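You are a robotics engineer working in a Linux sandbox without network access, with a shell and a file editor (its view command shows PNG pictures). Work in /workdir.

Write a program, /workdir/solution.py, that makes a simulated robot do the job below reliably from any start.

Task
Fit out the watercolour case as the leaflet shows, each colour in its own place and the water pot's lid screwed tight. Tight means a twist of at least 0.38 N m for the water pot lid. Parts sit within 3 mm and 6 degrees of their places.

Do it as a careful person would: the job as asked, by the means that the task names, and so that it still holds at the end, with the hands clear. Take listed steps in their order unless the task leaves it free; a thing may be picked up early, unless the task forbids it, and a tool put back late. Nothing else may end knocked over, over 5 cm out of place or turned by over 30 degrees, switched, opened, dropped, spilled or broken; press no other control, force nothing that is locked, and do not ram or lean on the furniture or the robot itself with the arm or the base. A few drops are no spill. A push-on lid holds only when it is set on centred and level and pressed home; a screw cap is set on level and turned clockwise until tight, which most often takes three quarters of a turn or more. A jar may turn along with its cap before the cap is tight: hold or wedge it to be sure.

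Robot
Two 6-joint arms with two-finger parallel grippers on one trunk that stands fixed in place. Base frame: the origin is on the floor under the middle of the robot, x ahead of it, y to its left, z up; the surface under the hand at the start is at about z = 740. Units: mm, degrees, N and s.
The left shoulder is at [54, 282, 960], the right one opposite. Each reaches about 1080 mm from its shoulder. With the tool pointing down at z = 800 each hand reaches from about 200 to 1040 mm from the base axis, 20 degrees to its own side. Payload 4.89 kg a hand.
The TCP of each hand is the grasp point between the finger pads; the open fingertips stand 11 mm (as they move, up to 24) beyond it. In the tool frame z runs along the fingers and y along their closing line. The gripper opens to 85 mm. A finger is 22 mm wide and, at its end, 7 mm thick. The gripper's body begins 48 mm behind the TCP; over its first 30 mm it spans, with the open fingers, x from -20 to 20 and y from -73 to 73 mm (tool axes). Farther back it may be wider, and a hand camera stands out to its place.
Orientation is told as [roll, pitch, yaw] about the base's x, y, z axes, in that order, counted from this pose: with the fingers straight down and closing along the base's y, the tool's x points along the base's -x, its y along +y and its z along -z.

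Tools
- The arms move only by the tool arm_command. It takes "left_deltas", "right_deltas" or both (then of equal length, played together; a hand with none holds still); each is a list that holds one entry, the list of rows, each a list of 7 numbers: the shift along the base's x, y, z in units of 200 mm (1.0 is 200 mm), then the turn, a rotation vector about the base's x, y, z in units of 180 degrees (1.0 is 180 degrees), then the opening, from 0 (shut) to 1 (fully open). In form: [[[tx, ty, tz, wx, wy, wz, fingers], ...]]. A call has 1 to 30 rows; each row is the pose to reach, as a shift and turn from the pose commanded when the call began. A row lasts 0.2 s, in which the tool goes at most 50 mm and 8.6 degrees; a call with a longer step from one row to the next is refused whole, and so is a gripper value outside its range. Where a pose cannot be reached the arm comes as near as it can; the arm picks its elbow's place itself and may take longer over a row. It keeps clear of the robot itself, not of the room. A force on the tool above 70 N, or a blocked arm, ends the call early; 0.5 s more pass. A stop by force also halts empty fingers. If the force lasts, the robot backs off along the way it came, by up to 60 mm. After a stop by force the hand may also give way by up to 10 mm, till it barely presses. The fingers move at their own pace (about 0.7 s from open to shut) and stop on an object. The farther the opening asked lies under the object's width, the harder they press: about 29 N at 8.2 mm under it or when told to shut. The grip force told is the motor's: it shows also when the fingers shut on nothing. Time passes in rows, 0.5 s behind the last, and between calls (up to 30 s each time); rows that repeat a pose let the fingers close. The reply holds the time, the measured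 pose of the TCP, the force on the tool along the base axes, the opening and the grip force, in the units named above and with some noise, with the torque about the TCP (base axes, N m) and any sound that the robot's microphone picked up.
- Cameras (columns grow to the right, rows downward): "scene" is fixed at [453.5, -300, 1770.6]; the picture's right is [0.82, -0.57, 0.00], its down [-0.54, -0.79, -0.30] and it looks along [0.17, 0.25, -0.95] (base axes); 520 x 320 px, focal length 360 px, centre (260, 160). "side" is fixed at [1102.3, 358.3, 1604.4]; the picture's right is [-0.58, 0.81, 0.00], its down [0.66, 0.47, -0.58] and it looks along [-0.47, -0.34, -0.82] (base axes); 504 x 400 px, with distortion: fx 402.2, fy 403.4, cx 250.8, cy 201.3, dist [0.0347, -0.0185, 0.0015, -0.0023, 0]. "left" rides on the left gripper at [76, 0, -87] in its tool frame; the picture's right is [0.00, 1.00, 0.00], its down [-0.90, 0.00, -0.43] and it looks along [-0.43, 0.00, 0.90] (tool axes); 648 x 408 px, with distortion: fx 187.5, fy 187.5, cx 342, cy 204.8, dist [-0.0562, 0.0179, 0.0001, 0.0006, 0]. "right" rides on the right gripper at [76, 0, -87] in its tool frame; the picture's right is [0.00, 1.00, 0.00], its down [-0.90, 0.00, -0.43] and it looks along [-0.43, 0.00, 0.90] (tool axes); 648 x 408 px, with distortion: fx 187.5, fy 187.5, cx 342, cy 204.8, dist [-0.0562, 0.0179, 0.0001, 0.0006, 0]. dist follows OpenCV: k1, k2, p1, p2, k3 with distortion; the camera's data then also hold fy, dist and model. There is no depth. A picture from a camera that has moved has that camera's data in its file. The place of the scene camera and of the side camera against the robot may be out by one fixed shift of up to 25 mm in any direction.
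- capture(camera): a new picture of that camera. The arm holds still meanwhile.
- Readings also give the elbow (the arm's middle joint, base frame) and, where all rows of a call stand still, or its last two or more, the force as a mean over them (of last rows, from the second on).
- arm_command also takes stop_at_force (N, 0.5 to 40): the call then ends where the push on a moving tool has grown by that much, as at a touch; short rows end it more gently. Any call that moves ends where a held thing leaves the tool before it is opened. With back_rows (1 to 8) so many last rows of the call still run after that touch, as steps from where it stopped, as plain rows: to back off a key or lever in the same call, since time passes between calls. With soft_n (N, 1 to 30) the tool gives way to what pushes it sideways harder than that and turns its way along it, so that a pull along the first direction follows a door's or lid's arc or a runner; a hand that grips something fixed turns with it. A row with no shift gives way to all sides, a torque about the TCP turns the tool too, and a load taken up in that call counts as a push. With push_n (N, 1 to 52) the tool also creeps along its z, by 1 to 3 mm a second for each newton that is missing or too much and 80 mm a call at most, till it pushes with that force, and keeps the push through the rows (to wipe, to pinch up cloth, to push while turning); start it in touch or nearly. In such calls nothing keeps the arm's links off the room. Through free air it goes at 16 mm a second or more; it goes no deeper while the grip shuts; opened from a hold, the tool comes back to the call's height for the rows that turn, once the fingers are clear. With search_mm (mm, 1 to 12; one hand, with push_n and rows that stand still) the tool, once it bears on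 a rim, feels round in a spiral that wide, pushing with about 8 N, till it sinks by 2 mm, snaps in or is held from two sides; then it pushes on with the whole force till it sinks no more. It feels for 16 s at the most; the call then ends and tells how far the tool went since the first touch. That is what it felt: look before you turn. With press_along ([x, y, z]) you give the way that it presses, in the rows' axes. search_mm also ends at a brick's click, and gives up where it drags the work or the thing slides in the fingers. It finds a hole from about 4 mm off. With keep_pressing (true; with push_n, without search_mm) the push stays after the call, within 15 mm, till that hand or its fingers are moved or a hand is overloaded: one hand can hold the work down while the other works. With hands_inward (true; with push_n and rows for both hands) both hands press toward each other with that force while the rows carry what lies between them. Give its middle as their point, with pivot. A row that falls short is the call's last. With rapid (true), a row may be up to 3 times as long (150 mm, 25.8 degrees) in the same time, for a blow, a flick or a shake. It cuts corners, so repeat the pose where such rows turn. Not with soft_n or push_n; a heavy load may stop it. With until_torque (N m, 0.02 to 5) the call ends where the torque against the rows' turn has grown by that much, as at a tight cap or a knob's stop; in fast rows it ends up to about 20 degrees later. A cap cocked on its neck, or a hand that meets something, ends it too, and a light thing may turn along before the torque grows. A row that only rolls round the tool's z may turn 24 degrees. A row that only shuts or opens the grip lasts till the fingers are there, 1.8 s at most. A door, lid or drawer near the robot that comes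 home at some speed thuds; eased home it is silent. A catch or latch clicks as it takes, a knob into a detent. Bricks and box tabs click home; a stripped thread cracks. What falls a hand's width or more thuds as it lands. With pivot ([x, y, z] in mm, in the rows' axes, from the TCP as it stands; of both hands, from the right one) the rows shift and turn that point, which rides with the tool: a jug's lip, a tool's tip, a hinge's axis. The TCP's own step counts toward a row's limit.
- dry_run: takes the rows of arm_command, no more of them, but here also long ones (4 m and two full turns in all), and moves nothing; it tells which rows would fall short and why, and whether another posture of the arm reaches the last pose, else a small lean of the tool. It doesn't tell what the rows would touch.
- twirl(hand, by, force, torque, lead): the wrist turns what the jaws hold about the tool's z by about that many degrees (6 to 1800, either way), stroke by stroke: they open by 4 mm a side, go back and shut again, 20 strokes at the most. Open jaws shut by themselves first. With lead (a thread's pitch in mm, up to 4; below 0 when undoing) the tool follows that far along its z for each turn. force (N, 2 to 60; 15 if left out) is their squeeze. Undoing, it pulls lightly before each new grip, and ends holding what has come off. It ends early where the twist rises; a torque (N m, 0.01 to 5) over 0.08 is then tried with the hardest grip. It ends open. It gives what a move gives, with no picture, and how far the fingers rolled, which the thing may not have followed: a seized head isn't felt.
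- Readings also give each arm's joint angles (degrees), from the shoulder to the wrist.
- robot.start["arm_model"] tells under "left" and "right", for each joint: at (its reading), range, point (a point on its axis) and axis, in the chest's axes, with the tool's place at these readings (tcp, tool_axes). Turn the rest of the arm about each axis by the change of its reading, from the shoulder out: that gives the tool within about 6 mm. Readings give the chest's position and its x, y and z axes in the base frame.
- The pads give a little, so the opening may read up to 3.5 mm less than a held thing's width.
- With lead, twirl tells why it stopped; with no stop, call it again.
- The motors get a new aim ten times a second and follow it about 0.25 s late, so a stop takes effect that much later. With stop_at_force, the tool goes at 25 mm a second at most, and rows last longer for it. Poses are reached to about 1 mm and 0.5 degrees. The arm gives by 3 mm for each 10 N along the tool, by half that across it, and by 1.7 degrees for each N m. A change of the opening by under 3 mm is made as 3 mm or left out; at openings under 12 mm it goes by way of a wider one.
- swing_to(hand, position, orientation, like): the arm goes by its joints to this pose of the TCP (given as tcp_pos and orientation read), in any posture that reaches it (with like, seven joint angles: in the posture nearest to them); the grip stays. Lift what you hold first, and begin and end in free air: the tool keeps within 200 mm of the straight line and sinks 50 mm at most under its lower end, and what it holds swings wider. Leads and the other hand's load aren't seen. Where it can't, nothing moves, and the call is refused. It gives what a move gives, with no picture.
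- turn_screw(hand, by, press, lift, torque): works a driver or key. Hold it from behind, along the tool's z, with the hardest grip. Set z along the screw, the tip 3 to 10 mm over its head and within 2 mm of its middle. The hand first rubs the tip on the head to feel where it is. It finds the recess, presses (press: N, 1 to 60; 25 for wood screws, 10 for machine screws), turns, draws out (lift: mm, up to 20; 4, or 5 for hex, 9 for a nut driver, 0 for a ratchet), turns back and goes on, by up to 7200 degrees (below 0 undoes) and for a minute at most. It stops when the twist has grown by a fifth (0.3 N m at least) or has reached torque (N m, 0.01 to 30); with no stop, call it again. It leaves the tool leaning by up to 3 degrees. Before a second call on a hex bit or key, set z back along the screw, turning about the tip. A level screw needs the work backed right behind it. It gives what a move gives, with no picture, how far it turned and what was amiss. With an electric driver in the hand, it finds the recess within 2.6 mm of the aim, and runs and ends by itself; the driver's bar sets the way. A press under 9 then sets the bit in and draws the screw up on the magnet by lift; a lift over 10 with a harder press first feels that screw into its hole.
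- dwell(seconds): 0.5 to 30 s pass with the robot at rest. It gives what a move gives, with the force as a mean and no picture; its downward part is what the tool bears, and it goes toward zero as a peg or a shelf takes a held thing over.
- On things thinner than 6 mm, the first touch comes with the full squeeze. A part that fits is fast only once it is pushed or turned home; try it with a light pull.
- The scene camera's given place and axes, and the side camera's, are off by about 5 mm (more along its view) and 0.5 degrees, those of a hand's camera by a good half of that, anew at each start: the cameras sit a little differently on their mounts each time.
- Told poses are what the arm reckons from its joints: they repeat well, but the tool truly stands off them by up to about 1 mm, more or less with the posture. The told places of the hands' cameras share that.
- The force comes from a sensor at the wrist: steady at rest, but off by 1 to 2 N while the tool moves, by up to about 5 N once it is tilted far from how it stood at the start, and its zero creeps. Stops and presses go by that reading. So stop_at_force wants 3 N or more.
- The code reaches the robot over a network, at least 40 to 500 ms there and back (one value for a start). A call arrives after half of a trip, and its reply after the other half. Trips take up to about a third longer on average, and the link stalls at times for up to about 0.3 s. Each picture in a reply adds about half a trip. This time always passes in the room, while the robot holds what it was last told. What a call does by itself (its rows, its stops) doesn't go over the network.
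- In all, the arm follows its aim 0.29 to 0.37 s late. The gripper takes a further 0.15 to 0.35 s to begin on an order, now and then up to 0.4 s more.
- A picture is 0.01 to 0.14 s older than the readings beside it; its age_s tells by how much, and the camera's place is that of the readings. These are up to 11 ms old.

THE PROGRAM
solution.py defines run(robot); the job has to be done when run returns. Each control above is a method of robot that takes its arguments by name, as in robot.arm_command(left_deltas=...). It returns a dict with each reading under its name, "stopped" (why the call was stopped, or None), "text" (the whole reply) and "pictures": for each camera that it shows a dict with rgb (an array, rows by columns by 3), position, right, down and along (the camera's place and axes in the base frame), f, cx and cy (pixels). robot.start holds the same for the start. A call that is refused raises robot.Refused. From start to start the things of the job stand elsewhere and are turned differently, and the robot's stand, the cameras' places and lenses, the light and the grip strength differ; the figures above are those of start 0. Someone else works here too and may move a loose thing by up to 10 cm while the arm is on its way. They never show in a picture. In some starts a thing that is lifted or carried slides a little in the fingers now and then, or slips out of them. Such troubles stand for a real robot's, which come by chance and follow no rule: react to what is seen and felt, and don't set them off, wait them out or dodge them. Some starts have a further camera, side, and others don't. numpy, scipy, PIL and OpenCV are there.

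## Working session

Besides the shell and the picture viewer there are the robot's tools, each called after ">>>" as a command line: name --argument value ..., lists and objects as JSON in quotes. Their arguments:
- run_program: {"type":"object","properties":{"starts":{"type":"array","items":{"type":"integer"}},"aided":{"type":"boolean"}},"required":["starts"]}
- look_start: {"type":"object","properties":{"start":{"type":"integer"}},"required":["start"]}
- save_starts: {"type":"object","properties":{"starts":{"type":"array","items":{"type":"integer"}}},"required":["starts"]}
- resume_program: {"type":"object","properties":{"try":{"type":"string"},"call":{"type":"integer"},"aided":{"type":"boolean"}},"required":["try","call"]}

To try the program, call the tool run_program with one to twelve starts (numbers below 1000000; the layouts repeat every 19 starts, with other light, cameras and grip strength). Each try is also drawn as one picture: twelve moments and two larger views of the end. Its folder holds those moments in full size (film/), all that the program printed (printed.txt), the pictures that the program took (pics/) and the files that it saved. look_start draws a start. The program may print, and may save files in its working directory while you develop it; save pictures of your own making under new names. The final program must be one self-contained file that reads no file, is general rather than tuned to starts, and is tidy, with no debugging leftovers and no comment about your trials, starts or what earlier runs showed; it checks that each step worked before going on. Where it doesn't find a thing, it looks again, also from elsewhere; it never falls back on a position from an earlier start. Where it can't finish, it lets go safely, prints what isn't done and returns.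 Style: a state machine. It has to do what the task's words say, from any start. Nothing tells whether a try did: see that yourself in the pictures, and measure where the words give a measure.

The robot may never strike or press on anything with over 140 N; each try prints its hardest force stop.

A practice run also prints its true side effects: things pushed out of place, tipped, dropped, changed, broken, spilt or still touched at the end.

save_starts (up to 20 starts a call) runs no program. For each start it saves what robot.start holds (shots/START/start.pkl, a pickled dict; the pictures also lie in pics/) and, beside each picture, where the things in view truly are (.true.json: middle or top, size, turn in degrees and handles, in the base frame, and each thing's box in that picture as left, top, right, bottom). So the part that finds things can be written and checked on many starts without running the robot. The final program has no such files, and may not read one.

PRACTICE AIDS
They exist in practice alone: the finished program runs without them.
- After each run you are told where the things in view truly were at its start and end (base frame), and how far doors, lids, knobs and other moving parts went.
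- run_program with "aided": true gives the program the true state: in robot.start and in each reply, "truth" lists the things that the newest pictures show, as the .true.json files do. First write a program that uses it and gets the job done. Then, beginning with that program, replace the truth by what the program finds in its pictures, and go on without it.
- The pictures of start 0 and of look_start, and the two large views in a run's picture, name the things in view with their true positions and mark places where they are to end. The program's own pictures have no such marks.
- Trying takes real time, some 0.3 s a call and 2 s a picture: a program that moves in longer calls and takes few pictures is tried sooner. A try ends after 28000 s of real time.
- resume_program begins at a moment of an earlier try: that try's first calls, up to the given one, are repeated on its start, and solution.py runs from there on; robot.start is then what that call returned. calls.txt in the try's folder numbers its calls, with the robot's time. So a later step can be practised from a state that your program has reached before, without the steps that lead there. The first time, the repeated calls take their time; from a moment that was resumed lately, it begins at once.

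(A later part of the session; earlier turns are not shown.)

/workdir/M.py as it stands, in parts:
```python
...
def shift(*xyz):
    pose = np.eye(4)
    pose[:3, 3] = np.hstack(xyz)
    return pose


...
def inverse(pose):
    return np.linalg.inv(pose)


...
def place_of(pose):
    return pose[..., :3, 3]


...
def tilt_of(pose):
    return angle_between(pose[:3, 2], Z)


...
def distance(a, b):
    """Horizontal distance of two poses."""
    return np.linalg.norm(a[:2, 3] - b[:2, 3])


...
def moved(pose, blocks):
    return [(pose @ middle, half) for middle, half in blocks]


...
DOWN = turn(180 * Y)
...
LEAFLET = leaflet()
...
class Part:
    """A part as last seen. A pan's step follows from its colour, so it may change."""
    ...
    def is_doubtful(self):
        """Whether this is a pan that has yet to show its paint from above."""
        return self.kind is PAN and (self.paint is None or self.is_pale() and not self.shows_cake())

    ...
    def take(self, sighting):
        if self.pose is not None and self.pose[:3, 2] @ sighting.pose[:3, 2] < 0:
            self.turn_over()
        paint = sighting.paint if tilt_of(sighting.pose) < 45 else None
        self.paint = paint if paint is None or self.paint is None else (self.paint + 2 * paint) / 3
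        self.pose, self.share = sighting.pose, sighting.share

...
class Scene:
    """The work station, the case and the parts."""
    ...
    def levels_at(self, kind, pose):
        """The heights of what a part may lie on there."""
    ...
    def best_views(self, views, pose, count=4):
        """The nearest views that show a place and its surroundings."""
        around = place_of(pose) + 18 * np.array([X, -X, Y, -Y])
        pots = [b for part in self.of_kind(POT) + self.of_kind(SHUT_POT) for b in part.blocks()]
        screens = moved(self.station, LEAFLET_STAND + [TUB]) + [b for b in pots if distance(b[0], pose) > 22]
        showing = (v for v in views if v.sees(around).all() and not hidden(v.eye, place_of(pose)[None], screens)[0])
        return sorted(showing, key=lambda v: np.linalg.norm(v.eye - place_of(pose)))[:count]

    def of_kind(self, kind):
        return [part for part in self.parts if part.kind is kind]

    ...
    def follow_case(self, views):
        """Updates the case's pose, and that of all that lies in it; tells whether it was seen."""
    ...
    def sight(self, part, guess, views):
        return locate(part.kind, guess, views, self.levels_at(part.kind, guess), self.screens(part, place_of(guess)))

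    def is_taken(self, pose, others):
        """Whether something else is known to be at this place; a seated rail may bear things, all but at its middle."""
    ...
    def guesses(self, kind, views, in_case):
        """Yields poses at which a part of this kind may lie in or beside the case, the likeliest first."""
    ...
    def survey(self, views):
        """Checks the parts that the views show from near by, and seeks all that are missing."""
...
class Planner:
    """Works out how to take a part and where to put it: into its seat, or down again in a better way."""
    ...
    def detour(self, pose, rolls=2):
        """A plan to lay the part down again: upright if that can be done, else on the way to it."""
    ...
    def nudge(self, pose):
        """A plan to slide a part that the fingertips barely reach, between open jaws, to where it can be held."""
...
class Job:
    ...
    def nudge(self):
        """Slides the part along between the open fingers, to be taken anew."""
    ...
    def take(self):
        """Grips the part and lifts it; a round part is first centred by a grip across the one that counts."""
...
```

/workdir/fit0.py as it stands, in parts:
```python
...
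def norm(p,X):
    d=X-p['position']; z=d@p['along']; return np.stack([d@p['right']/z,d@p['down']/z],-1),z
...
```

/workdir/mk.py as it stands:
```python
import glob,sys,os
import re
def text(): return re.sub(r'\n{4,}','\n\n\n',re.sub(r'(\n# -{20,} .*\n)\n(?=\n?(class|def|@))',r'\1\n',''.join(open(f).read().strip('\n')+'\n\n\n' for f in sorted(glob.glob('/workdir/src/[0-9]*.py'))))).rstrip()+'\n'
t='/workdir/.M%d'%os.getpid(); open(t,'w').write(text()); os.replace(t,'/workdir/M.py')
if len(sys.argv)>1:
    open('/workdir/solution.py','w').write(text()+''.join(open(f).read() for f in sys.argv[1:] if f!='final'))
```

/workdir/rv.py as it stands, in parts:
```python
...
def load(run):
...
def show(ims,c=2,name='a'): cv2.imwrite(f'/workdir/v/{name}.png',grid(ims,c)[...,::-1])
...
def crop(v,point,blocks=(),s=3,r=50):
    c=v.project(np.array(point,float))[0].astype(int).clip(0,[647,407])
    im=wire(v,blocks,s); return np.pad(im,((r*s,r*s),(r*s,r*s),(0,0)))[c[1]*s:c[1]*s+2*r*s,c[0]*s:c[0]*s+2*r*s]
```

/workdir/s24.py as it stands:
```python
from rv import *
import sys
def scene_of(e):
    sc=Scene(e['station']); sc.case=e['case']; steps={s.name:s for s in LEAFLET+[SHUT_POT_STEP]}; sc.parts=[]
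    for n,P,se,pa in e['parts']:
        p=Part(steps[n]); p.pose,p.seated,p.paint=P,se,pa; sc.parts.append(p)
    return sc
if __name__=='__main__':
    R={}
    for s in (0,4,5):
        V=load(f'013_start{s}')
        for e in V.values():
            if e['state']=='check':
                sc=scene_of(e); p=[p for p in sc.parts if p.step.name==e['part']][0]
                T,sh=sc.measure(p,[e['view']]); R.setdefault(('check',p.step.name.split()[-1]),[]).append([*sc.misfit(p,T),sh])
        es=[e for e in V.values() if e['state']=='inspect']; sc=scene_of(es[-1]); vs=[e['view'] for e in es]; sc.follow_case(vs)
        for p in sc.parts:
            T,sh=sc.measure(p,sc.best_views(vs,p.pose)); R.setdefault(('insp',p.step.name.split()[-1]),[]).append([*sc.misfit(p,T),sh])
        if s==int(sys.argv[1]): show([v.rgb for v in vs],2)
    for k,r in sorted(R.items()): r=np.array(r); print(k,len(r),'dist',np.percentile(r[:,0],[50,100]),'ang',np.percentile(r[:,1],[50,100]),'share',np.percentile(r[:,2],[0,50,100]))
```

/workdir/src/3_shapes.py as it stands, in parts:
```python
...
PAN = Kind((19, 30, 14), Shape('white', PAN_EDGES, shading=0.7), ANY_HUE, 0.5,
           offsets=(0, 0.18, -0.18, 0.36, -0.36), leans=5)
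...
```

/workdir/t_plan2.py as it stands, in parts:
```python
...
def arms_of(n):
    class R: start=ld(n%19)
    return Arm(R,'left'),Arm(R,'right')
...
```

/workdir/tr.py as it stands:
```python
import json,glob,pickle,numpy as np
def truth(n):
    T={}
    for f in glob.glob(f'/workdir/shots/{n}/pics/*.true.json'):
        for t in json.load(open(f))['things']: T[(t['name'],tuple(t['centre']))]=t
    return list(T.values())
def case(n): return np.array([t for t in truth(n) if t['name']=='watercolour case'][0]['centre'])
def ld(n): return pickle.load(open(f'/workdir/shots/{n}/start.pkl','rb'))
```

```bash
cd /workdir; ls -la runs/024_start123 runs/024_start123/* | head -40; ls -la runs/024_start121 | head
```

```text
-rw-r--r-- 1 agent agent 721366 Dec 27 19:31 runs/024_start123/V.pkl
-rw-r--r-- 1 agent agent  82212 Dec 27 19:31 runs/024_start123/log.txt
-rw-r--r-- 1 agent agent    834 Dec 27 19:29 runs/024_start123/printed.txt
-rw-r--r-- 1 agent agent 102706 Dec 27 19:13 runs/024_start123/solution.py

runs/024_start123:
total 972
drwxr-xr-x   4 agent agent   4096 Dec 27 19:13 .
drwxr-xr-x 100 agent agent   4096 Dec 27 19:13 ..
drwxr-xr-x   2 agent agent  36864 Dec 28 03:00 .link
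-rw-r--r--   1 agent agent 721366 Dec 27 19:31 V.pkl
-rw-r--r--   1 agent agent  82212 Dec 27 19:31 log.txt
drwxr-xr-x   2 agent agent  20480 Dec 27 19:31 pics
-rw-r--r--   1 agent agent    834 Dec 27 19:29 printed.txt
-rw-r--r--   1 agent agent 102706 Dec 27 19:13 solution.py

runs/024_start123/pics:
total 81164
drwxr-xr-x 2 agent agent  20480 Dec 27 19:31 .
drwxr-xr-x 4 agent agent   4096 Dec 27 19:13 ..
-rw-r--r-- 1 agent agent    270 Jan  1  1970 000_left.json
-rw-r--r-- 1 agent agent 388705 Jan  1  1970 000_left.png
-rw-r--r-- 1 agent agent    272 Jan  1  1970 000_right.json
-rw-r--r-- 1 agent agent 411660 Jan  1  1970 000_right.png
-rw-r--r-- 1 agent agent    194 Jan  1  1970 000_scene.json
-rw-r--r-- 1 agent agent 286659 Jan  1  1970 000_scene.png
-rw-r--r-- 1 agent agent    276 Jan  1  1970 000_side.json
-rw-r--r-- 1 agent agent 294700 Jan  1  1970 000_side.png
-rw-r--r-- 1 agent agent    270 Jan  1  1970 003_left.json
-rw-r--r-- 1 agent agent 398342 Jan  1  1970 003_left.png
-rw-r--r-- 1 agent agent    270 Jan  1  1970 006_left.json
-rw-r--r-- 1 agent agent 391708 Jan  1  1970 006_left.png
-rw-r--r-- 1 agent agent    276 Jan  1  1970 008_left.json
-rw-r--r-- 1 agent agent 419073 Jan  1  1970 008_left.png
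-rw-r--r-- 1 agent agent    274 Jan  1  1970 012_left.json
-rw-r--r-- 1 agent agent 425117 Jan  1  1970 012_left.png
-rw-r--r-- 1 agent agent    274 Jan  1  1970 015_left.json
-rw-r--r-- 1 agent agent 411755 Jan  1  1970 015_left.png
-rw-r--r-- 1 agent agent    275 Jan  1  1970 017_left.json
-rw-r--r-- 1 agent agent 415964 Jan  1  1970 017_left.png
total 2340
drwxr-xr-x   4 agent agent    4096 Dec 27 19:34 .
drwxr-xr-x 100 agent agent    4096 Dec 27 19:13 ..
-rw-r--r--   1 agent agent  533809 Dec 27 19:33 V.pkl
-rw-r--r--   1 agent agent   14367 Jan  1  1970 calls.txt
drwxr-xr-x   2 agent agent    4096 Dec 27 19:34 film
-rw-r--r--   1 agent agent 1612224 Jan  1  1970 film.png
-rw-r--r--   1 agent agent   88035 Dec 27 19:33 log.txt
drwxr-xr-x   2 agent agent   12288 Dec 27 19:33 pics
-rw-r--r--   1 agent agent     146 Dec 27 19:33 printed.txt
```

```bash
cd /workdir; export OMP_NUM_THREADS=1; python mk.py; (python t_sur2.py 024_start128 & python t_sur2.py 024_start134; wait)
```

```text
024_start128 26 15s  MISSING red pan | low [(0.0, 'red pan'), (0.6, 'sponge')]
024_start134 26 16s  [beige pan/pink s0.38 at[ 554. -485.  762.] e439.4 tilt 11/0] (sponge s0.69 t22) | low [(0.38, 'beige pan'), (0.62, 'dish')]
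```

```bash
cd /workdir; cat runs/024_start123/printed.txt; tail -40 runs/024_start123/log.txt | cut -c1-260; ls -la --time-style=full-iso runs/024_start123/.link | tail -5
```

```text
Setback with the white pan: it is not where it was seen
Setback with the white pan: it is not where it was seen
Setback with the white pan: it is not where it was seen
Setback with the white pan: it is not where it was seen
Setback with the white pan: the grip missed
Setback with the white pan: the grip missed
Setback with the white pan: the grip missed
Setback with the white pan: it is not where it was seen
Setback with the white pan: no way to take it
Setback with the white pan: no way to take it
Setback with the white pan: no way to take it
Setback with the white pan: no way to take it
Setback with the white pan: no way to take it
Setback with the pink pan: it does not lie in its seat
Setback with the white pan: no way to take it
Setback with the white pan: no way to take it
Setback with the pink pan: no way to take it
 917.5    #507 pic left
 921.9    #508 l 17  o85 [479.2, 520.0, 1050.2] [0.0, -0.1, -0.2] F [-0.2, -0.2, -0.9] T [0.04, -0.08, -0.03] w 85.3 0.1  
 925.5    #509 r 10  o85 [651.3, -240.2, 822.1] [0.2, -0.1, 0.1] F [-0.4, 0.1, 0.2] T [-0.03, -0.07, 0.0] w 85.3 0.0  
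 925.5    #510 pic right
 927.4    #511 r 4  o85 [651.5, -370.8, 822.5] [0.3, -0.1, 0.1] F [-0.2, 0.5, 0.4] T [-0.09, -0.01, 0.0] w 85.3 0.1  
 927.4    #512 pic right
 929.4    #513 r 5  o85 [651.6, -500.2, 862.5] [0.3, -0.1, 0.1] F [0.1, 0.3, 0.0] T [-0.08, 0.04, 0.0] w 85.3 0.1  
 929.4    #514 pic right
 931.2    #515 r 4  o85 [652.6, -630.1, 862.5] [0.2, -0.1, -0.3] F [-0.5, 0.5, 1.0] T [-0.1, -0.06, 0.02] w 85.3 0.1  
 931.2    #516 pic right
 933.2    #517 r 5  o85 [822.7, -628.7, 821.6] [0.2, 0.0, 0.2] F [-0.4, -0.1, 0.4] T [0.0, -0.05, 0.01] w 85.3 0.2  
 933.2    #518 pic right
 935.1    #519 r 4  o85 [822.2, -498.8, 822.5] [0.1, -0.1, 0.2] F [0.1, -0.5, 1.3] T [0.06, 0.02, 0.01] w 85.3 0.1  
 935.1    #520 pic right
 937.1    #521 r 5  o85 [821.8, -369.7, 862.1] [0.1, -0.1, 0.2] F [0.0, -0.7, 0.4] T [0.08, 0.0, 0.0] w 85.3 0.0  
 937.1    #522 pic right
 939.8    #523 r 4  o85 [822.2, -239.7, 862.2] [0.1, -0.1, 0.2] F [-0.3, -0.1, 0.6] T [0.0, -0.04, 0.02] w 85.3 0.0  
 939.8    #524 pic right
 939.8   NOTSEATED white pan 4
 939.8   case (715.4 -160.0 749.3|t0.0 y0.0) mounts [array([ 0.4, -1.1,  0. ]), array([-1.1,  1.3,  0.6])]
 939.8      back rail (760.4 -104.5 761.3|t0.0 y90.0) 0.81  S
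 939.8      front rail (699.4 -104.5 761.3|t0.0 y90.0) 0.80  S
 939.8      white pan (661.6 299.9 756.1|t54.6 y29.1) 0.54 ? 
 939.8      yellow pan (760.4 -65.5 767.3|t0.0 y90.0) 0.69  S
 939.8      orange pan (760.4 -91.5 767.3|t0.0 y-90.0) 0.71  S
 939.8      red pan (760.4 -117.5 767.3|t0.0 y90.0) 0.74  S
 939.8      pink pan (761.0 -38.7 767.3|t0.0 y-92.3) 0.38  
 939.8      purple pan (734.5 63.9 756.3|t0.0 y133.8) 0.73  
 939.8      blue pan (564.5 -19.1 756.3|t0.0 y6.3) 0.69  
 939.8      teal pan (739.1 209.8 756.3|t0.0 y30.1) 0.63  
 939.8      green pan (595.2 158.3 756.3|t0.0 y11.3) 0.58  
 939.8      beige pan (701.7 156.7 756.3|t0.0 y55.3) 0.49  
 939.8      brown pan (559.0 265.2 756.3|t0.0 y42.5) 0.61  
 939.8      black pan (657.7 226.1 756.3|t0.0 y-0.2) 0.68  
 939.8      sponge (779.3 -360.6 759.3|t0.0 y-0.2) 0.73  
 939.8      dish (782.2 -423.7 756.8|t0.0 y121.1) 0.68  
 939.8      water pot (619.7 -574.4 770.3|t0.0 y-1.8) 0.89  
 939.8      lid (715.2 -395.1 755.8|t0.0 y-0.3) 0.65  
 939.8      brush (571.8 -136.2 763.0|t0.0 y-89.9) 0.80  
 939.8 look white pan cpu171
-rw-r--r-- 1 agent agent    63 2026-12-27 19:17:27.363975049 +0000 call98
-rw-r--r-- 1 agent agent   593 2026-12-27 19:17:29.057207086 +0000 call99
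-rw-r--r-- 1 agent agent     4 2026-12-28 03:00:26.065040228 +0000 end
-rw-r--r-- 1 agent agent     5 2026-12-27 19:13:46.055277344 +0000 pid
-rw-r--r-- 1 agent agent     0 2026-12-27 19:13:46.490297658 +0000 up
```

```bash
cd /workdir; export OMP_NUM_THREADS=1; cat > s55.py <<'E'
from s24 import *
import faulthandler; faulthandler.dump_traceback_later(200,exit=True)
V=load('024_start123'); es=list(V.values()); e=es[-1]
print(len(es),e['n'],e['state'])
sc=scene_of(e)
k=len(es)
while es[k-1]['state']=='seek': k-=1
vs=[x['view'] for x in es[k:]]; print(len(vs))
t0=time.time(); sc.follow_case(sc.best_views(vs,sc.case)); sc.survey(vs); print(time.time()-t0)
for p in sc.parts: print(p.step.name,p.pose is not None and (place_of(p.pose).round(1),round(tilt_of(p.pose),1)),round(p.share,2),p.seated,p.is_doubtful())
pickle.dump(sc,open('cache/sc123.pkl','wb'))
print([ (t['name'],t['centre'],t['tilt']) for x in es[k:] for t in x['truth'] or [] if 'white' in t['name'] or 'pink' in t['name']][:8])
E
python s55.py; sed -n 1,30p t_plan2.py; grep -n "look\|SETB\|seen" runs/024_start123/log.txt | cut -c1-220 | tail -70
```

```text
198 524 seek
16
7.195599317550659
back rail (array([ 760.4, -104.5,  761.3]), np.float64(0.0)) 0.0 True False
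front rail (array([ 699.4, -104.5,  761.3]), np.float64(0.0)) 0.0 True False
white pan (array([661.6, 299.9, 756.1]), np.float64(54.6)) 0.54 False True
yellow pan (array([760.4, -65.5, 767.3]), np.float64(0.0)) 0.0 True False
orange pan (array([760.4, -91.5, 767.3]), np.float64(0.0)) 0.0 True False
red pan (array([ 760.4, -117.5,  767.3]), np.float64(0.0)) 0.0 True False
pink pan (array([761. , -38.7, 767.3]), np.float64(0.0)) 0.38 False True
purple pan (array([734.5,  63.9, 756.3]), np.float64(0.0)) 0.73 False False
blue pan (array([564.5, -19.1, 756.3]), np.float64(0.0)) 0.69 False False
teal pan (array([739.1, 209.8, 756.3]), np.float64(0.0)) 0.63 False False
green pan (array([595.2, 158.3, 756.3]), np.float64(0.0)) 0.58 False False
beige pan (array([701.7, 156.7, 756.3]), np.float64(0.0)) 0.49 False True
brown pan (array([559. , 265.2, 756.3]), np.float64(0.0)) 0.61 False False
black pan (array([657.7, 226.1, 756.3]), np.float64(0.0)) 0.68 False False
sponge (array([ 779.3, -360.6,  759.3]), np.float64(0.0)) 0.73 False False
dish (array([ 782.2, -423.7,  756.8]), np.float64(0.0)) 0.68 False False
water pot (array([ 619.7, -574.4,  770.3]), np.float64(0.0)) 0.89 False False
lid (array([ 715.2, -395.1,  755.8]), np.float64(0.0)) 0.65 False False
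brush (array([ 571.8, -136.2,  763. ]), np.float64(0.0)) 0.8 False False
[('white paint pan', [759.0, -40.0, 767.0], 0), ('pink paint pan', [523.0, 137.0, 749.0], 90), ('white paint pan', [759.0, -40.0, 767.0], 0), ('pink paint pan', [523.0, 137.0, 749.0], 90), ('white paint pan', [759.0, -40.0, 767.0], 0), ('pink paint pan', [523.0, 137.0, 749.0], 90), ('white paint pan', [759.0, -40.0, 767.0], 0), ('pink paint pan', [523.0, 137.0, 749.0], 90)]
from dev import *
from tr import ld
import sys
LAY=pickle.load(open('cache/layouts.pkl','rb'))
def scene(n,seed=0):
    rng=np.random.default_rng(seed)
    if n in LAY:
        e=LAY[n]; case=e['case']; L=[(a,b,d) for a,b,c,d in e['parts']]
    else: case,L=pickle.load(open('cache/scene%d.pkl'%(n+19),'rb'))
    j=lambda T,s:spin_about(shift(rng.normal(0,s,2),0)@T,rng.normal(0,s*.2 if T is case else s)) if seed else T
    S=Scene(j(case,.7))
    for p,(nm,pose,paint) in zip(S.parts,L): p.pose,p.paint=j(pose,.5),paint
    return S
def flat(kind,t):
    up=t[2,:3]; ax=np.eye(3)[np.abs(up).argmax()]*np.sign(up[np.abs(up).argmax()]); f=put_at(swing(t[:3,:3]@ax,Z)@t,place_of(t)); f[2,3]=749.3+kind.height(f); return f
def gripinfo(kind,g):
    mid=inverse(g.pose)[:3,3]; ease=kind.depth-(fingertip(g.width)-mid[2]); return ease,mid[0]
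def arms_of(n):
    class R: start=ld(n%19)
    return Arm(R,'left'),Arm(R,'right')
if __name__=='__main__':
  for n in eval(sys.argv[1]):
   for seed in eval(sys.argv[2]) if len(sys.argv)>2 else [0]:
    arms=arms_of(n); S=scene(n,seed); out='%d %s:'%(n,place_of(S.case)[:2].round()); T0=time.time()
    for p in S.parts:
        t0=time.time(); o=''; odd=False
        for k in range(5):
            pl=Planner(S,arms,p); plan=pl.direct(p.pose) if tilt_of(p.pose)<45 else None
            if p.is_pale() and k==0 and not pl.peeps(p.pose): o+='(nopeep)'; plan=None
            plan=plan or pl.detour(p.pose) or pl.nudge(p.pose)
207: 209.9   seen (652.6 225.3 756.3|t0.0 y-0.3) 0.77 TRUE black paint pan e[0.6 1.3 0.3] t180 y0.0 plan left lay (652.6 225.3 779.3|t0.0 h-0.3) > (654.5 225.2 779.4|t0.0 h0.1) w30/44
217: 225.4 look white pan cpu29
222: 233.5   SETBACK it is not where it was seen
253: 242.0 look white pan cpu34
258: 251.9   SETBACK it is not where it was seen
289: 260.3 look white pan cpu37
294: 269.1   SETBACK it is not where it was seen
325: 278.3 look white pan cpu40
330: 286.1   SETBACK it is not where it was seen
361: 294.1 look white pan cpu44
366: 301.7   seen (606.0 300.0 752.0|t98.4 y-0.5) 0.47  plan left lay (596.3 300.2 776.5|t23.4 h-0.7) > (676.9 115.3 773.5|t55.0 h0.1) w30/44
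373: 311.8   SETBACK the grip missed
404: 319.8 look white pan cpu48
409: 328.4   seen (604.9 302.0 746.2|t107.6 y-0.0) 0.47  plan left lay (591.5 302.2 768.8|t32.6 h-0.3) > (676.9 115.3 773.5|t55.0 h0.1) w30/44
416: 338.4   SETBACK the grip missed
447: 347.2 look white pan cpu52
452: 356.2   seen (605.6 301.1 745.9|t109.1 y-1.0) 0.46  plan left lay (590.4 300.9 771.4|t34.1 h-0.3) > (680.1 115.3 774.7|t55.0 h0.1) w30/44
459: 366.3   SETBACK the grip missed
490: 373.8 look white pan cpu56
495: 382.3   SETBACK it is not where it was seen
526: 390.7 look white pan cpu60
531: 399.4   seen (652.8 225.3 756.3|t180.0 y-11.0) 0.54 TRUE black paint pan e[0.8 1.3 0.3] t180 y0.0 plan left lay (643.1 225.3 777.2|t25.0 h-0.4) > (673.4 225.3 773.1|t55.0 h0.1) w30/44
545: 421.2 look white pan cpu61
550: 427.2   seen (657.4 225.6 758.8|t90.0 y-2.4) 0.56 TRUE black paint pan e[0.4 0.6 0.8] t90 y-1.0 plan left lay (649.5 225.9 780.4|t20.0 h-2.4) > (672.2 225.3 774.0|t50.0 h0.1) w30/44
564: 447.6 look white pan cpu62
569: 452.4   seen (658.0 225.5 756.3|t0.0 y-0.2) 0.73 TRUE black paint pan e[-0.   0.5  0.3] t0 y180.0 plan left lay (658.0 225.5 779.3|t0.0 h-0.2) > (654.5 225.2 779.4|t0.0 h0.1) w30/44
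570: 452.4 look white pan cpu62
571: 452.4   SETBACK no way to take it
603: 472.9 look white pan cpu75
608: 483.0   seen (697.1 -37.7 764.3|t0.0 y90.2) 0.61  plan right lay (697.0 -9.2 772.2|t70.0 h90.2) > (691.9 72.5 776.3|t50.0 h-59.9) w30/44
621: 510.7 look white pan cpu76
622: 510.7   SETBACK no way to take it
654: 532.2 look white pan cpu89
655: 532.2   SETBACK no way to take it
686: 552.6 look pink pan cpu102
691: 561.3   seen (772.1 131.7 756.3|t0.0 y115.0) 0.56 TRUE white paint pan e[ 0.1 -0.3  0.3] t0 y115.0 plan right lay (772.1 131.7 780.0|t0.0 h25.0) > (679.9 93.3 780.0|t0.0 h30.1) w19/33
692: 561.3 look beige pan cpu103
697: 565.3   seen (701.5 155.6 756.3|t0.0 y55.3) 0.77 TRUE beige paint pan e[ 0.5 -0.4  0.3] t0 y-125.0 plan right lay (701.5 155.6 779.3|t0.0 h55.3) > (679.8 115.3 779.4|t0.0 h30.1) w30/44
702: 568.1 look white pan cpu103
703: 568.1   SETBACK no way to take it
734: 586.0 look pink pan cpu117
739: 595.4   seen (772.0 131.9 756.3|t0.0 y115.4) 0.54 TRUE white paint pan e[ 0.  -0.1  0.3] t0 y115.0 plan right lay (772.0 131.9 780.0|t0.0 h25.4) > (679.9 93.3 780.0|t0.0 h30.1) w19/33
740: 595.4 look white pan cpu118
741: 595.4   SETBACK no way to take it
772: 610.9 look pink pan cpu130
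777: 619.2   seen (771.8 131.7 756.3|t0.0 y114.8) 0.54 TRUE white paint pan e[-0.2 -0.3  0.3] t0 y115.0 plan right lay (771.8 131.7 780.0|t0.0 h24.8) > (679.9 93.3 780.0|t0.0 h30.1) w19/33
778: 619.2 look yellow pan cpu130
783: 623.5   seen (625.5 41.0 756.3|t0.0 y70.6) 0.69 TRUE yellow paint pan e[ 0.5 -0.   0.3] t0 y71.0 plan right seat (625.5 41.0 779.3|t0.0 h70.6) > (760.1 -65.3 790.3|t0.0 h90.0) w30/44
801: 643.1 look orange pan cpu130
807: 652.2   seen (737.7 344.2 747.3|t0.0 y-10.7) 0.71 TRUE orange paint pan e[-0.3  1.2  0.3] t0 y170.0 plan left seat (737.7 344.2 770.3|t0.0 h-10.7) > (759.7 -91.1 790.3|t0.0 h-89.8) w30/44
826: 678.5 look red pan cpu131
831: 683.8   seen (571.3 54.8 756.3|t0.0 y5.0) 0.74 TRUE red paint pan e[0.3 0.8 0.3] t0 y5.0 plan left seat (571.3 54.8 779.3|t0.0 h-175.0) > (761.2 -117.0 790.3|t0.0 h-89.7) w30/44
850: 711.5 look pink pan cpu131
855: 715.4   seen (772.5 133.2 756.3|t0.0 y115.7) 0.75 TRUE white paint pan e[0.5 1.2 0.3] t0 y115.0 plan left lay (771.7 135.0 779.2|t5.0 h-64.3) > (653.1 94.2 779.3|t5.0 h-29.9) w30/44
869: 735.5 look pink pan cpu131
874: 739.1   seen (655.8 93.3 756.3|t0.0 y149.3) 0.71 TRUE white paint pan e[0.8 0.3 0.3] t0 y150.0 plan left lay (655.8 93.3 779.3|t0.0 h-30.7) > (654.9 93.2 779.4|t0.0 h-29.9) w30/44
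879: 741.9 look pink pan cpu132
884: 746.6   seen (655.5 93.1 756.3|t0.0 y149.8) 0.73 TRUE white paint pan e[0.5 0.1 0.3] t0 y150.0 plan left seat (655.5 93.1 779.3|t0.0 h-30.2) > (760.9 -142.3 790.3|t0.0 h-89.6) w30/44
936: 786.0   SETBACK it does not lie in its seat
938: 786.0 look white pan cpu137
939: 786.0   SETBACK no way to take it
970: 803.0 look white pan cpu146
975: 812.5   SETBACK no way to take it
1006: 826.3 look pink pan cpu155
1007: 826.3   SETBACK no way to take it
1038: 842.9 look white pan cpu164
1043: 852.1   seen (758.3 -142.6 767.3|t0.0 y89.4) 0.66 TRUE white paint pan e[-0.7 -0.6  0.3] t0 y90.0 plan right lay (758.3 -142.6 790.3|t0.0 h-90.6) > (629.9 71.1 779.3|t0.0 h30.1) w30/44
1057: 872.8 look white pan cpu164
1062: 876.2   seen (631.1 71.2 756.3|t0.0 y-150.5) 0.73 TRUE white paint pan e[ 0.1 -0.8  0.3] t0 y-150.0 plan right seat (631.1 71.2 779.3|t0.0 h29.5) > (760.2 -39.5 790.4|t0.0 h90.0) w30/44
1136: 939.8 look white pan cpu171
```

```bash
cd /workdir; export OMP_NUM_THREADS=1; cat > s56.py <<'E'
from s24 import *
from t_plan2 import arms_of
import faulthandler; faulthandler.dump_traceback_later(100,exit=True)
sc=pickle.load(open('cache/sc123.pkl','rb')); arms=arms_of(9)
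V=load('024_start123'); es=list(V.values())
arms[0].aim=shift(480,520,1050)@DOWN; arms[1].aim=es[-1]['tool']
p=sc.parts[2]; pl=Planner(sc,arms,p); t0=time.time()
print(pl.detour(p.pose),time.time()-t0,flush=True)
print(pl.nudge(p.pose),time.time()-t0)
E
python s56.py 2>&1 | tail -30
cat > s57.py <<'E'
from s24 import *
ims=[]
for run,pt in (('024_start128',(613,339,747)),('024_start134',(521,174,749)),('024_start123',(523,137,749))):
    V=load(run); es=[e for e in V.values() if e['state']=='set_up']; e1=[e for e in V.values() if e['state']!='set_up'][0]
    vs=[e['view'] for e in es if e['view'].eye[2]<1100]; sc=Scene(e1['station'])
    bv=sc.best_views(vs,shift(pt)); print(run,len(bv),[v.eye.round() for v in bv], place_of(inverse(sc.station)@shift(pt)))
    ims+=[crop(v,pt,[],4,36) for v in bv]+[np.zeros((288,288,3),np.uint8)]*(4-len(bv))
show(ims,4)
E
python s57.py
```

```text
Timeout (0:01:40)!
Thread 0x00007f8ccfcac780 (most recent call first):
  File "/workdir/M.py", line 1207 in wrist
  File "/workdir/M.py", line 1212 in roll
  File "/workdir/M.py", line 1399 in <lambda>
  File "/workdir/M.py", line 1399 in seat_for
  File "/workdir/M.py", line 1404 in direct
  File "/workdir/M.py", line 1448 in leads_on
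  File "/workdir/M.py", line 1453 in rest_for
  File "/workdir/M.py", line 1464 in detour
  File "/workdir/s56.py", line 8 in <module>
024_start128 1 [array([684., 439., 962.])] [-200.9   349.49   -2.09]
024_start134 3 [array([588., 161., 958.]), array([587., 290., 958.]), array([587.,  31., 958.])] [-192.63  334.64   -0.43]
024_start123 3 [array([583., 162., 959.]), array([584.,  32., 959.]), array([583., 291., 959.])] [-191.75  297.11   -0.34]
```

View /workdir/v/a.png

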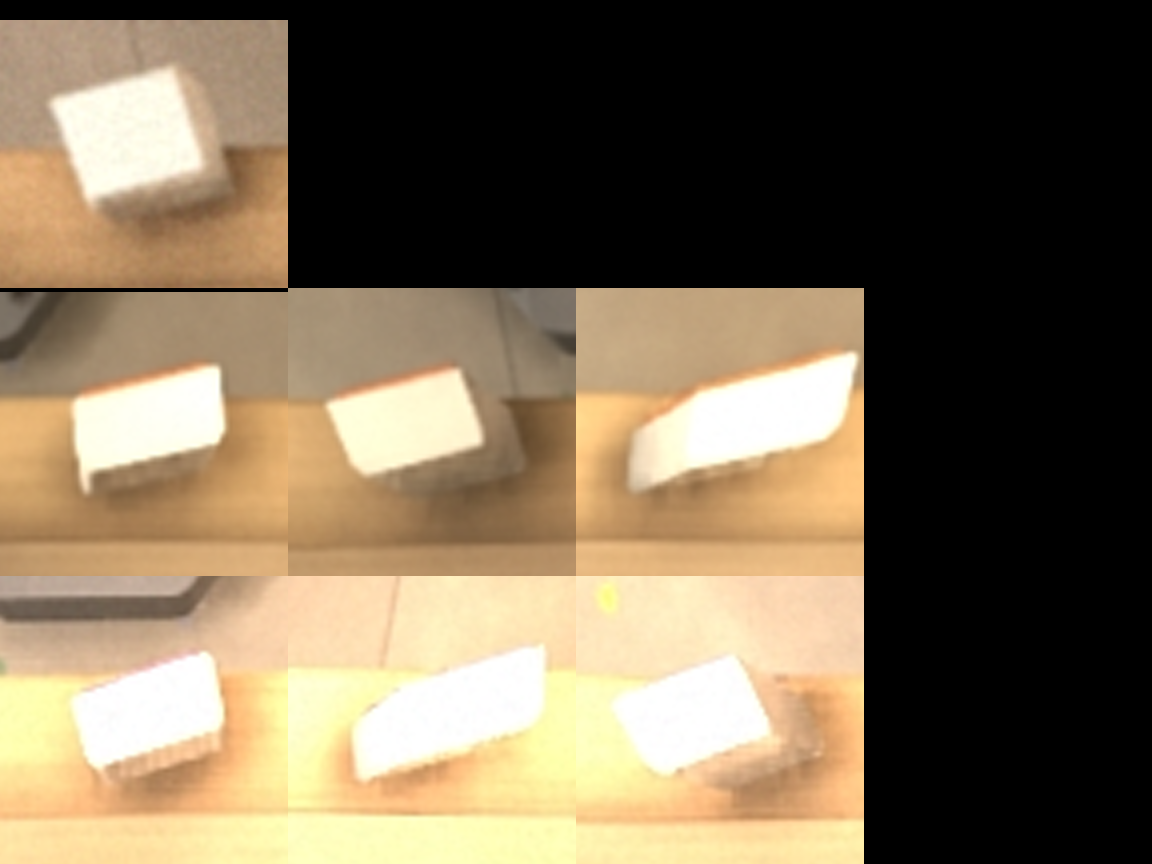

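```bash
cd /workdir; export OMP_NUM_THREADS=1
cat > s58.py <<'E'
from s24 import *
for run,pt in (('024_start128',(613,339,747)),('024_start134',(521,174,749)),('024_start123',(523,137,749))):
    V=load(run); es=[e for e in V.values() if e['state']=='set_up']; e1=[e for e in V.values() if e['state']!='set_up'][0]
    vs=[e['view'] for e in es if e['view'].eye[2]<1100]; sc=Scene(e1['station'])
    T=[t for e in es for t in e['truth'] or [] if np.linalg.norm(np.array(t['centre'])-pt)<10][:1]; print(run,T)
    for i,g in enumerate(sc.guesses(PAN,vs,False)):
        if distance(g,shift(pt))<25:
            near=sc.best_views(vs,g); print(i,place_of(g).round(),'taken',sc.is_taken(g,[]),len(near),sc.levels_at(PAN,g))
            if near:
                s=sc.sight(sc.parts[3],g,near); print('   ',round(s.share,2),place_of(s.pose).round(1),tilt_of(s.pose))
E
python s58.py; sed -n '/^ *[0-9.]* *case (/,+19p' runs/024_start134/log.txt | head -21
```

```text
024_start128 [{'name': 'red paint pan', 'centre': [613.0, 339.0, 747.0], 'size': [19.0, 30.0, 14.0], 'yaw': 11.0, 'tilt': 180, 'foot_top_z': [740.0, 754.0]}]
4 [615. 338. 753.] taken False 0 [740.15]
024_start134 [{'name': 'orange paint pan', 'centre': [521.0, 174.0, 749.0], 'size': [19.0, 30.0, 14.0], 'yaw': 11.0, 'tilt': 90, 'foot_top_z': [740.0, 759.0]}]
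35 [519. 174. 753.] taken False 1 [740.48]
    0.46 [521.1 174.  750. ] 90.00002102693138
024_start123 [{'name': 'pink paint pan', 'centre': [523.0, 137.0, 749.0], 'size': [19.0, 30.0, 14.0], 'yaw': 36.0, 'tilt': 90, 'foot_top_z': [740.0, 759.0]}]
26 [525. 138. 753.] taken False 3 [740.32]
    0.36 [523.8 138.  749.8] 90.0000762574317
  73.5   case (714.9 -159.9 749.5|t0.0 y0.2) mounts [array([1.1, 2.4, 2.4]), array([-0.8,  2.3,  0.6])]
  73.5      back rail (650.3 -445.4 753.5|t0.0 y90.2) 0.81  
  73.5      front rail (580.3 -445.4 753.5|t0.0 y90.1) 0.74  
  73.5      white pan (770.7 42.7 756.5|t0.0 y162.7) 0.74 ? 
  73.5      yellow pan (716.5 123.1 756.5|t0.0 y107.7) 0.63  
  73.5      orange pan (606.0 86.1 756.5|t0.0 y142.8) 0.63 ? 
  73.5      red pan (545.1 29.8 756.5|t0.0 y136.3) 0.67  
  73.5      pink pan (564.4 -46.7 756.5|t0.0 y2.5) 0.72  
  73.5      purple pan (690.5 213.8 756.5|t0.0 y161.1) 0.68  
  73.5      blue pan (576.1 314.4 747.5|t0.0 y111.6) 0.82  
  73.5      teal pan (633.8 303.8 747.5|t0.0 y85.7) 0.65 ? 
  73.5      green pan (755.6 319.1 747.5|t0.0 y78.7) 0.70  
  73.5      beige pan (554.5 -485.3 761.7|t11.0 y-0.5) 0.38  
  73.5      brown pan (606.7 164.0 756.5|t0.0 y160.3) 0.77  
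  73.5      black pan (672.6 66.7 756.5|t0.0 y116.1) 0.72  
  73.5      sponge (826.2 -508.7 756.8|t22.8 y-27.3) 0.69  
  73.5      dish (674.4 -587.8 757.0|t0.0 y164.4) 0.62  
  73.5      water pot (754.9 -611.7 761.5|t0.0 y-1.8) 0.73  
  73.5      lid (715.5 -394.9 756.0|t0.0 y-8.9) 0.63  
  73.5      brush (571.1 -137.6 763.2|t0.0 y-89.8) 0.84  
 128.9   case (715.4 -159.7 749.5|t0.0 y0.2) mounts [array([1.1, 2.4, 2.4]), array([-0.8,  2.3,  0.6])]
```

```bash
cd /workdir; export OMP_NUM_THREADS=1; cat > s59.py <<'E'
from s24 import *
ims=[]
for run in sys.argv[1:]:
    V=load(run); es=list(V.values()); seen=[]
    T=np.array([t['centre'] for e in es for t in e['truth'] or [] if 'pan' in t['name']])
    for i,e in enumerate(es):
        if e['state']=='look' and es[i-1]['state']=='look' and 'pan' in e['part']:
            P=[p for n,p,_,_ in e['parts'] if n==e['part']][0]
            if np.linalg.norm(T-place_of(P),axis=1).min()>10 and all(distance(P,s)>15 for s in seen):
                seen.append(P); im=crop(e['view'],place_of(P),moved(P,PAN.body),2,56).copy()
                cv2.putText(im,run[-3:]+' %d %d %d t%d'%(*place_of(P),tilt_of(P)),(2,14),0,.45,(0,0,255),1); ims.append(im)
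print(len(ims)); show(ims[:30],6)
E
python s59.py 024_start123 024_start128 024_start134 024_start117
```

```text
17
```

View /workdir/v/a.png

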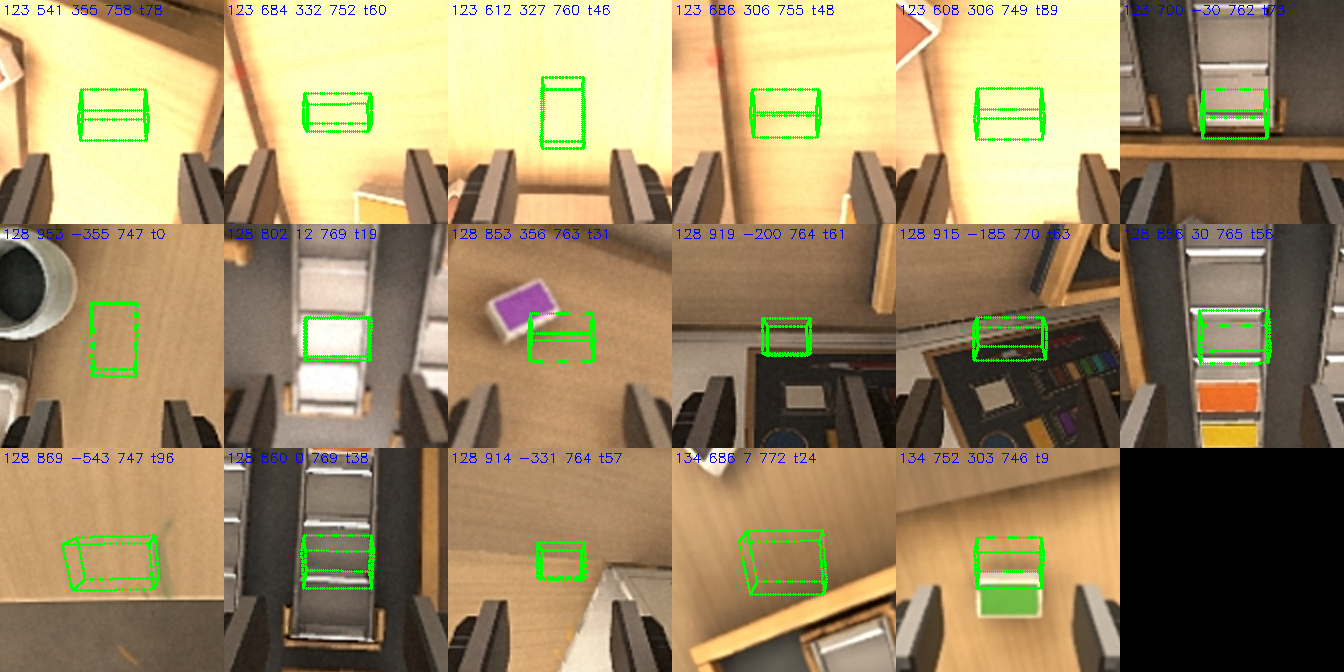

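```bash
cd /workdir; export OMP_NUM_THREADS=1; ls runs | grep -E '^0(19|2[0-4])' | tr '\n' ' '; cat > s60.py <<'E'
from s24 import *
import M
def setup(run):
    V=load(run); es=[e for e in V.values() if e['state']=='set_up']; e1=[e for e in V.values() if e['state']!='set_up'][0]
    T=list({(t['name'],tuple(np.round(t['centre'],-1))):t for e in es for t in e['truth'] or []}.values())
    return [e['view'] for e in es if e['view'].eye[2]<1100],e1,T
if __name__=='__main__':
  M.shows_white=lambda *a:True
  for run in sys.argv[1:]:
    vs,e1,T=setup(run); sc=scene_of(e1); out=[]
    for p in sc.of_kind(PAN): p.pose=None
    n=0; sure=[]
    for in_case,most in ((False,45),(True,6)):
      n=0
      for i,g in enumerate(sc.guesses(PAN,vs,in_case)):
        near=[] if sc.is_taken(g,sure) else sc.best_views(vs,g)
        if len(near)>1:
            p=Part(LEAFLET[3]); p.take(sc.sight(p,g,near)); n+=1
            t=min((t for t in T if 'pan' in t['name']),key=lambda t:np.linalg.norm(t['centre']-place_of(p.pose))); e=np.linalg.norm(t['centre']-place_of(p.pose))
            if e<4: sure.append(p)
            out.append(dict(i=i,n=n,pose=p.pose,share=p.share,e=e,t=t,views=[vs.index(v) for v in near],in_case=in_case))
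        if n>=most: break
    pickle.dump(out,open(f'cache/gh_{run}.pkl','wb'))
E
R=($(ls runs | grep -E '^02[24]')); (python s60.py ${R[@]:0:12} & python s60.py ${R[@]:12}; wait)
```

```text
019_start10 019_start11 019_start12 019_start14 019_start15 019_start16 019_start17 019_start18 019_start6 019_start7 019_start8 019_start9 020_start14 020_start9 021_start1 021_start12 021_start16 021_start18 021_start2 021_start3 022_start100 022_start101 022_start102 022_start103 022_start104 022_start105 022_start106 022_start107 022_start108 022_start109 022_start110 022_start111 023_start126 023_start127 024_start117 024_start121 024_start122 024_start123 024_start124 024_start128 024_start130 024_start132 024_start133 024_start134 024_start135 024_start137 
```

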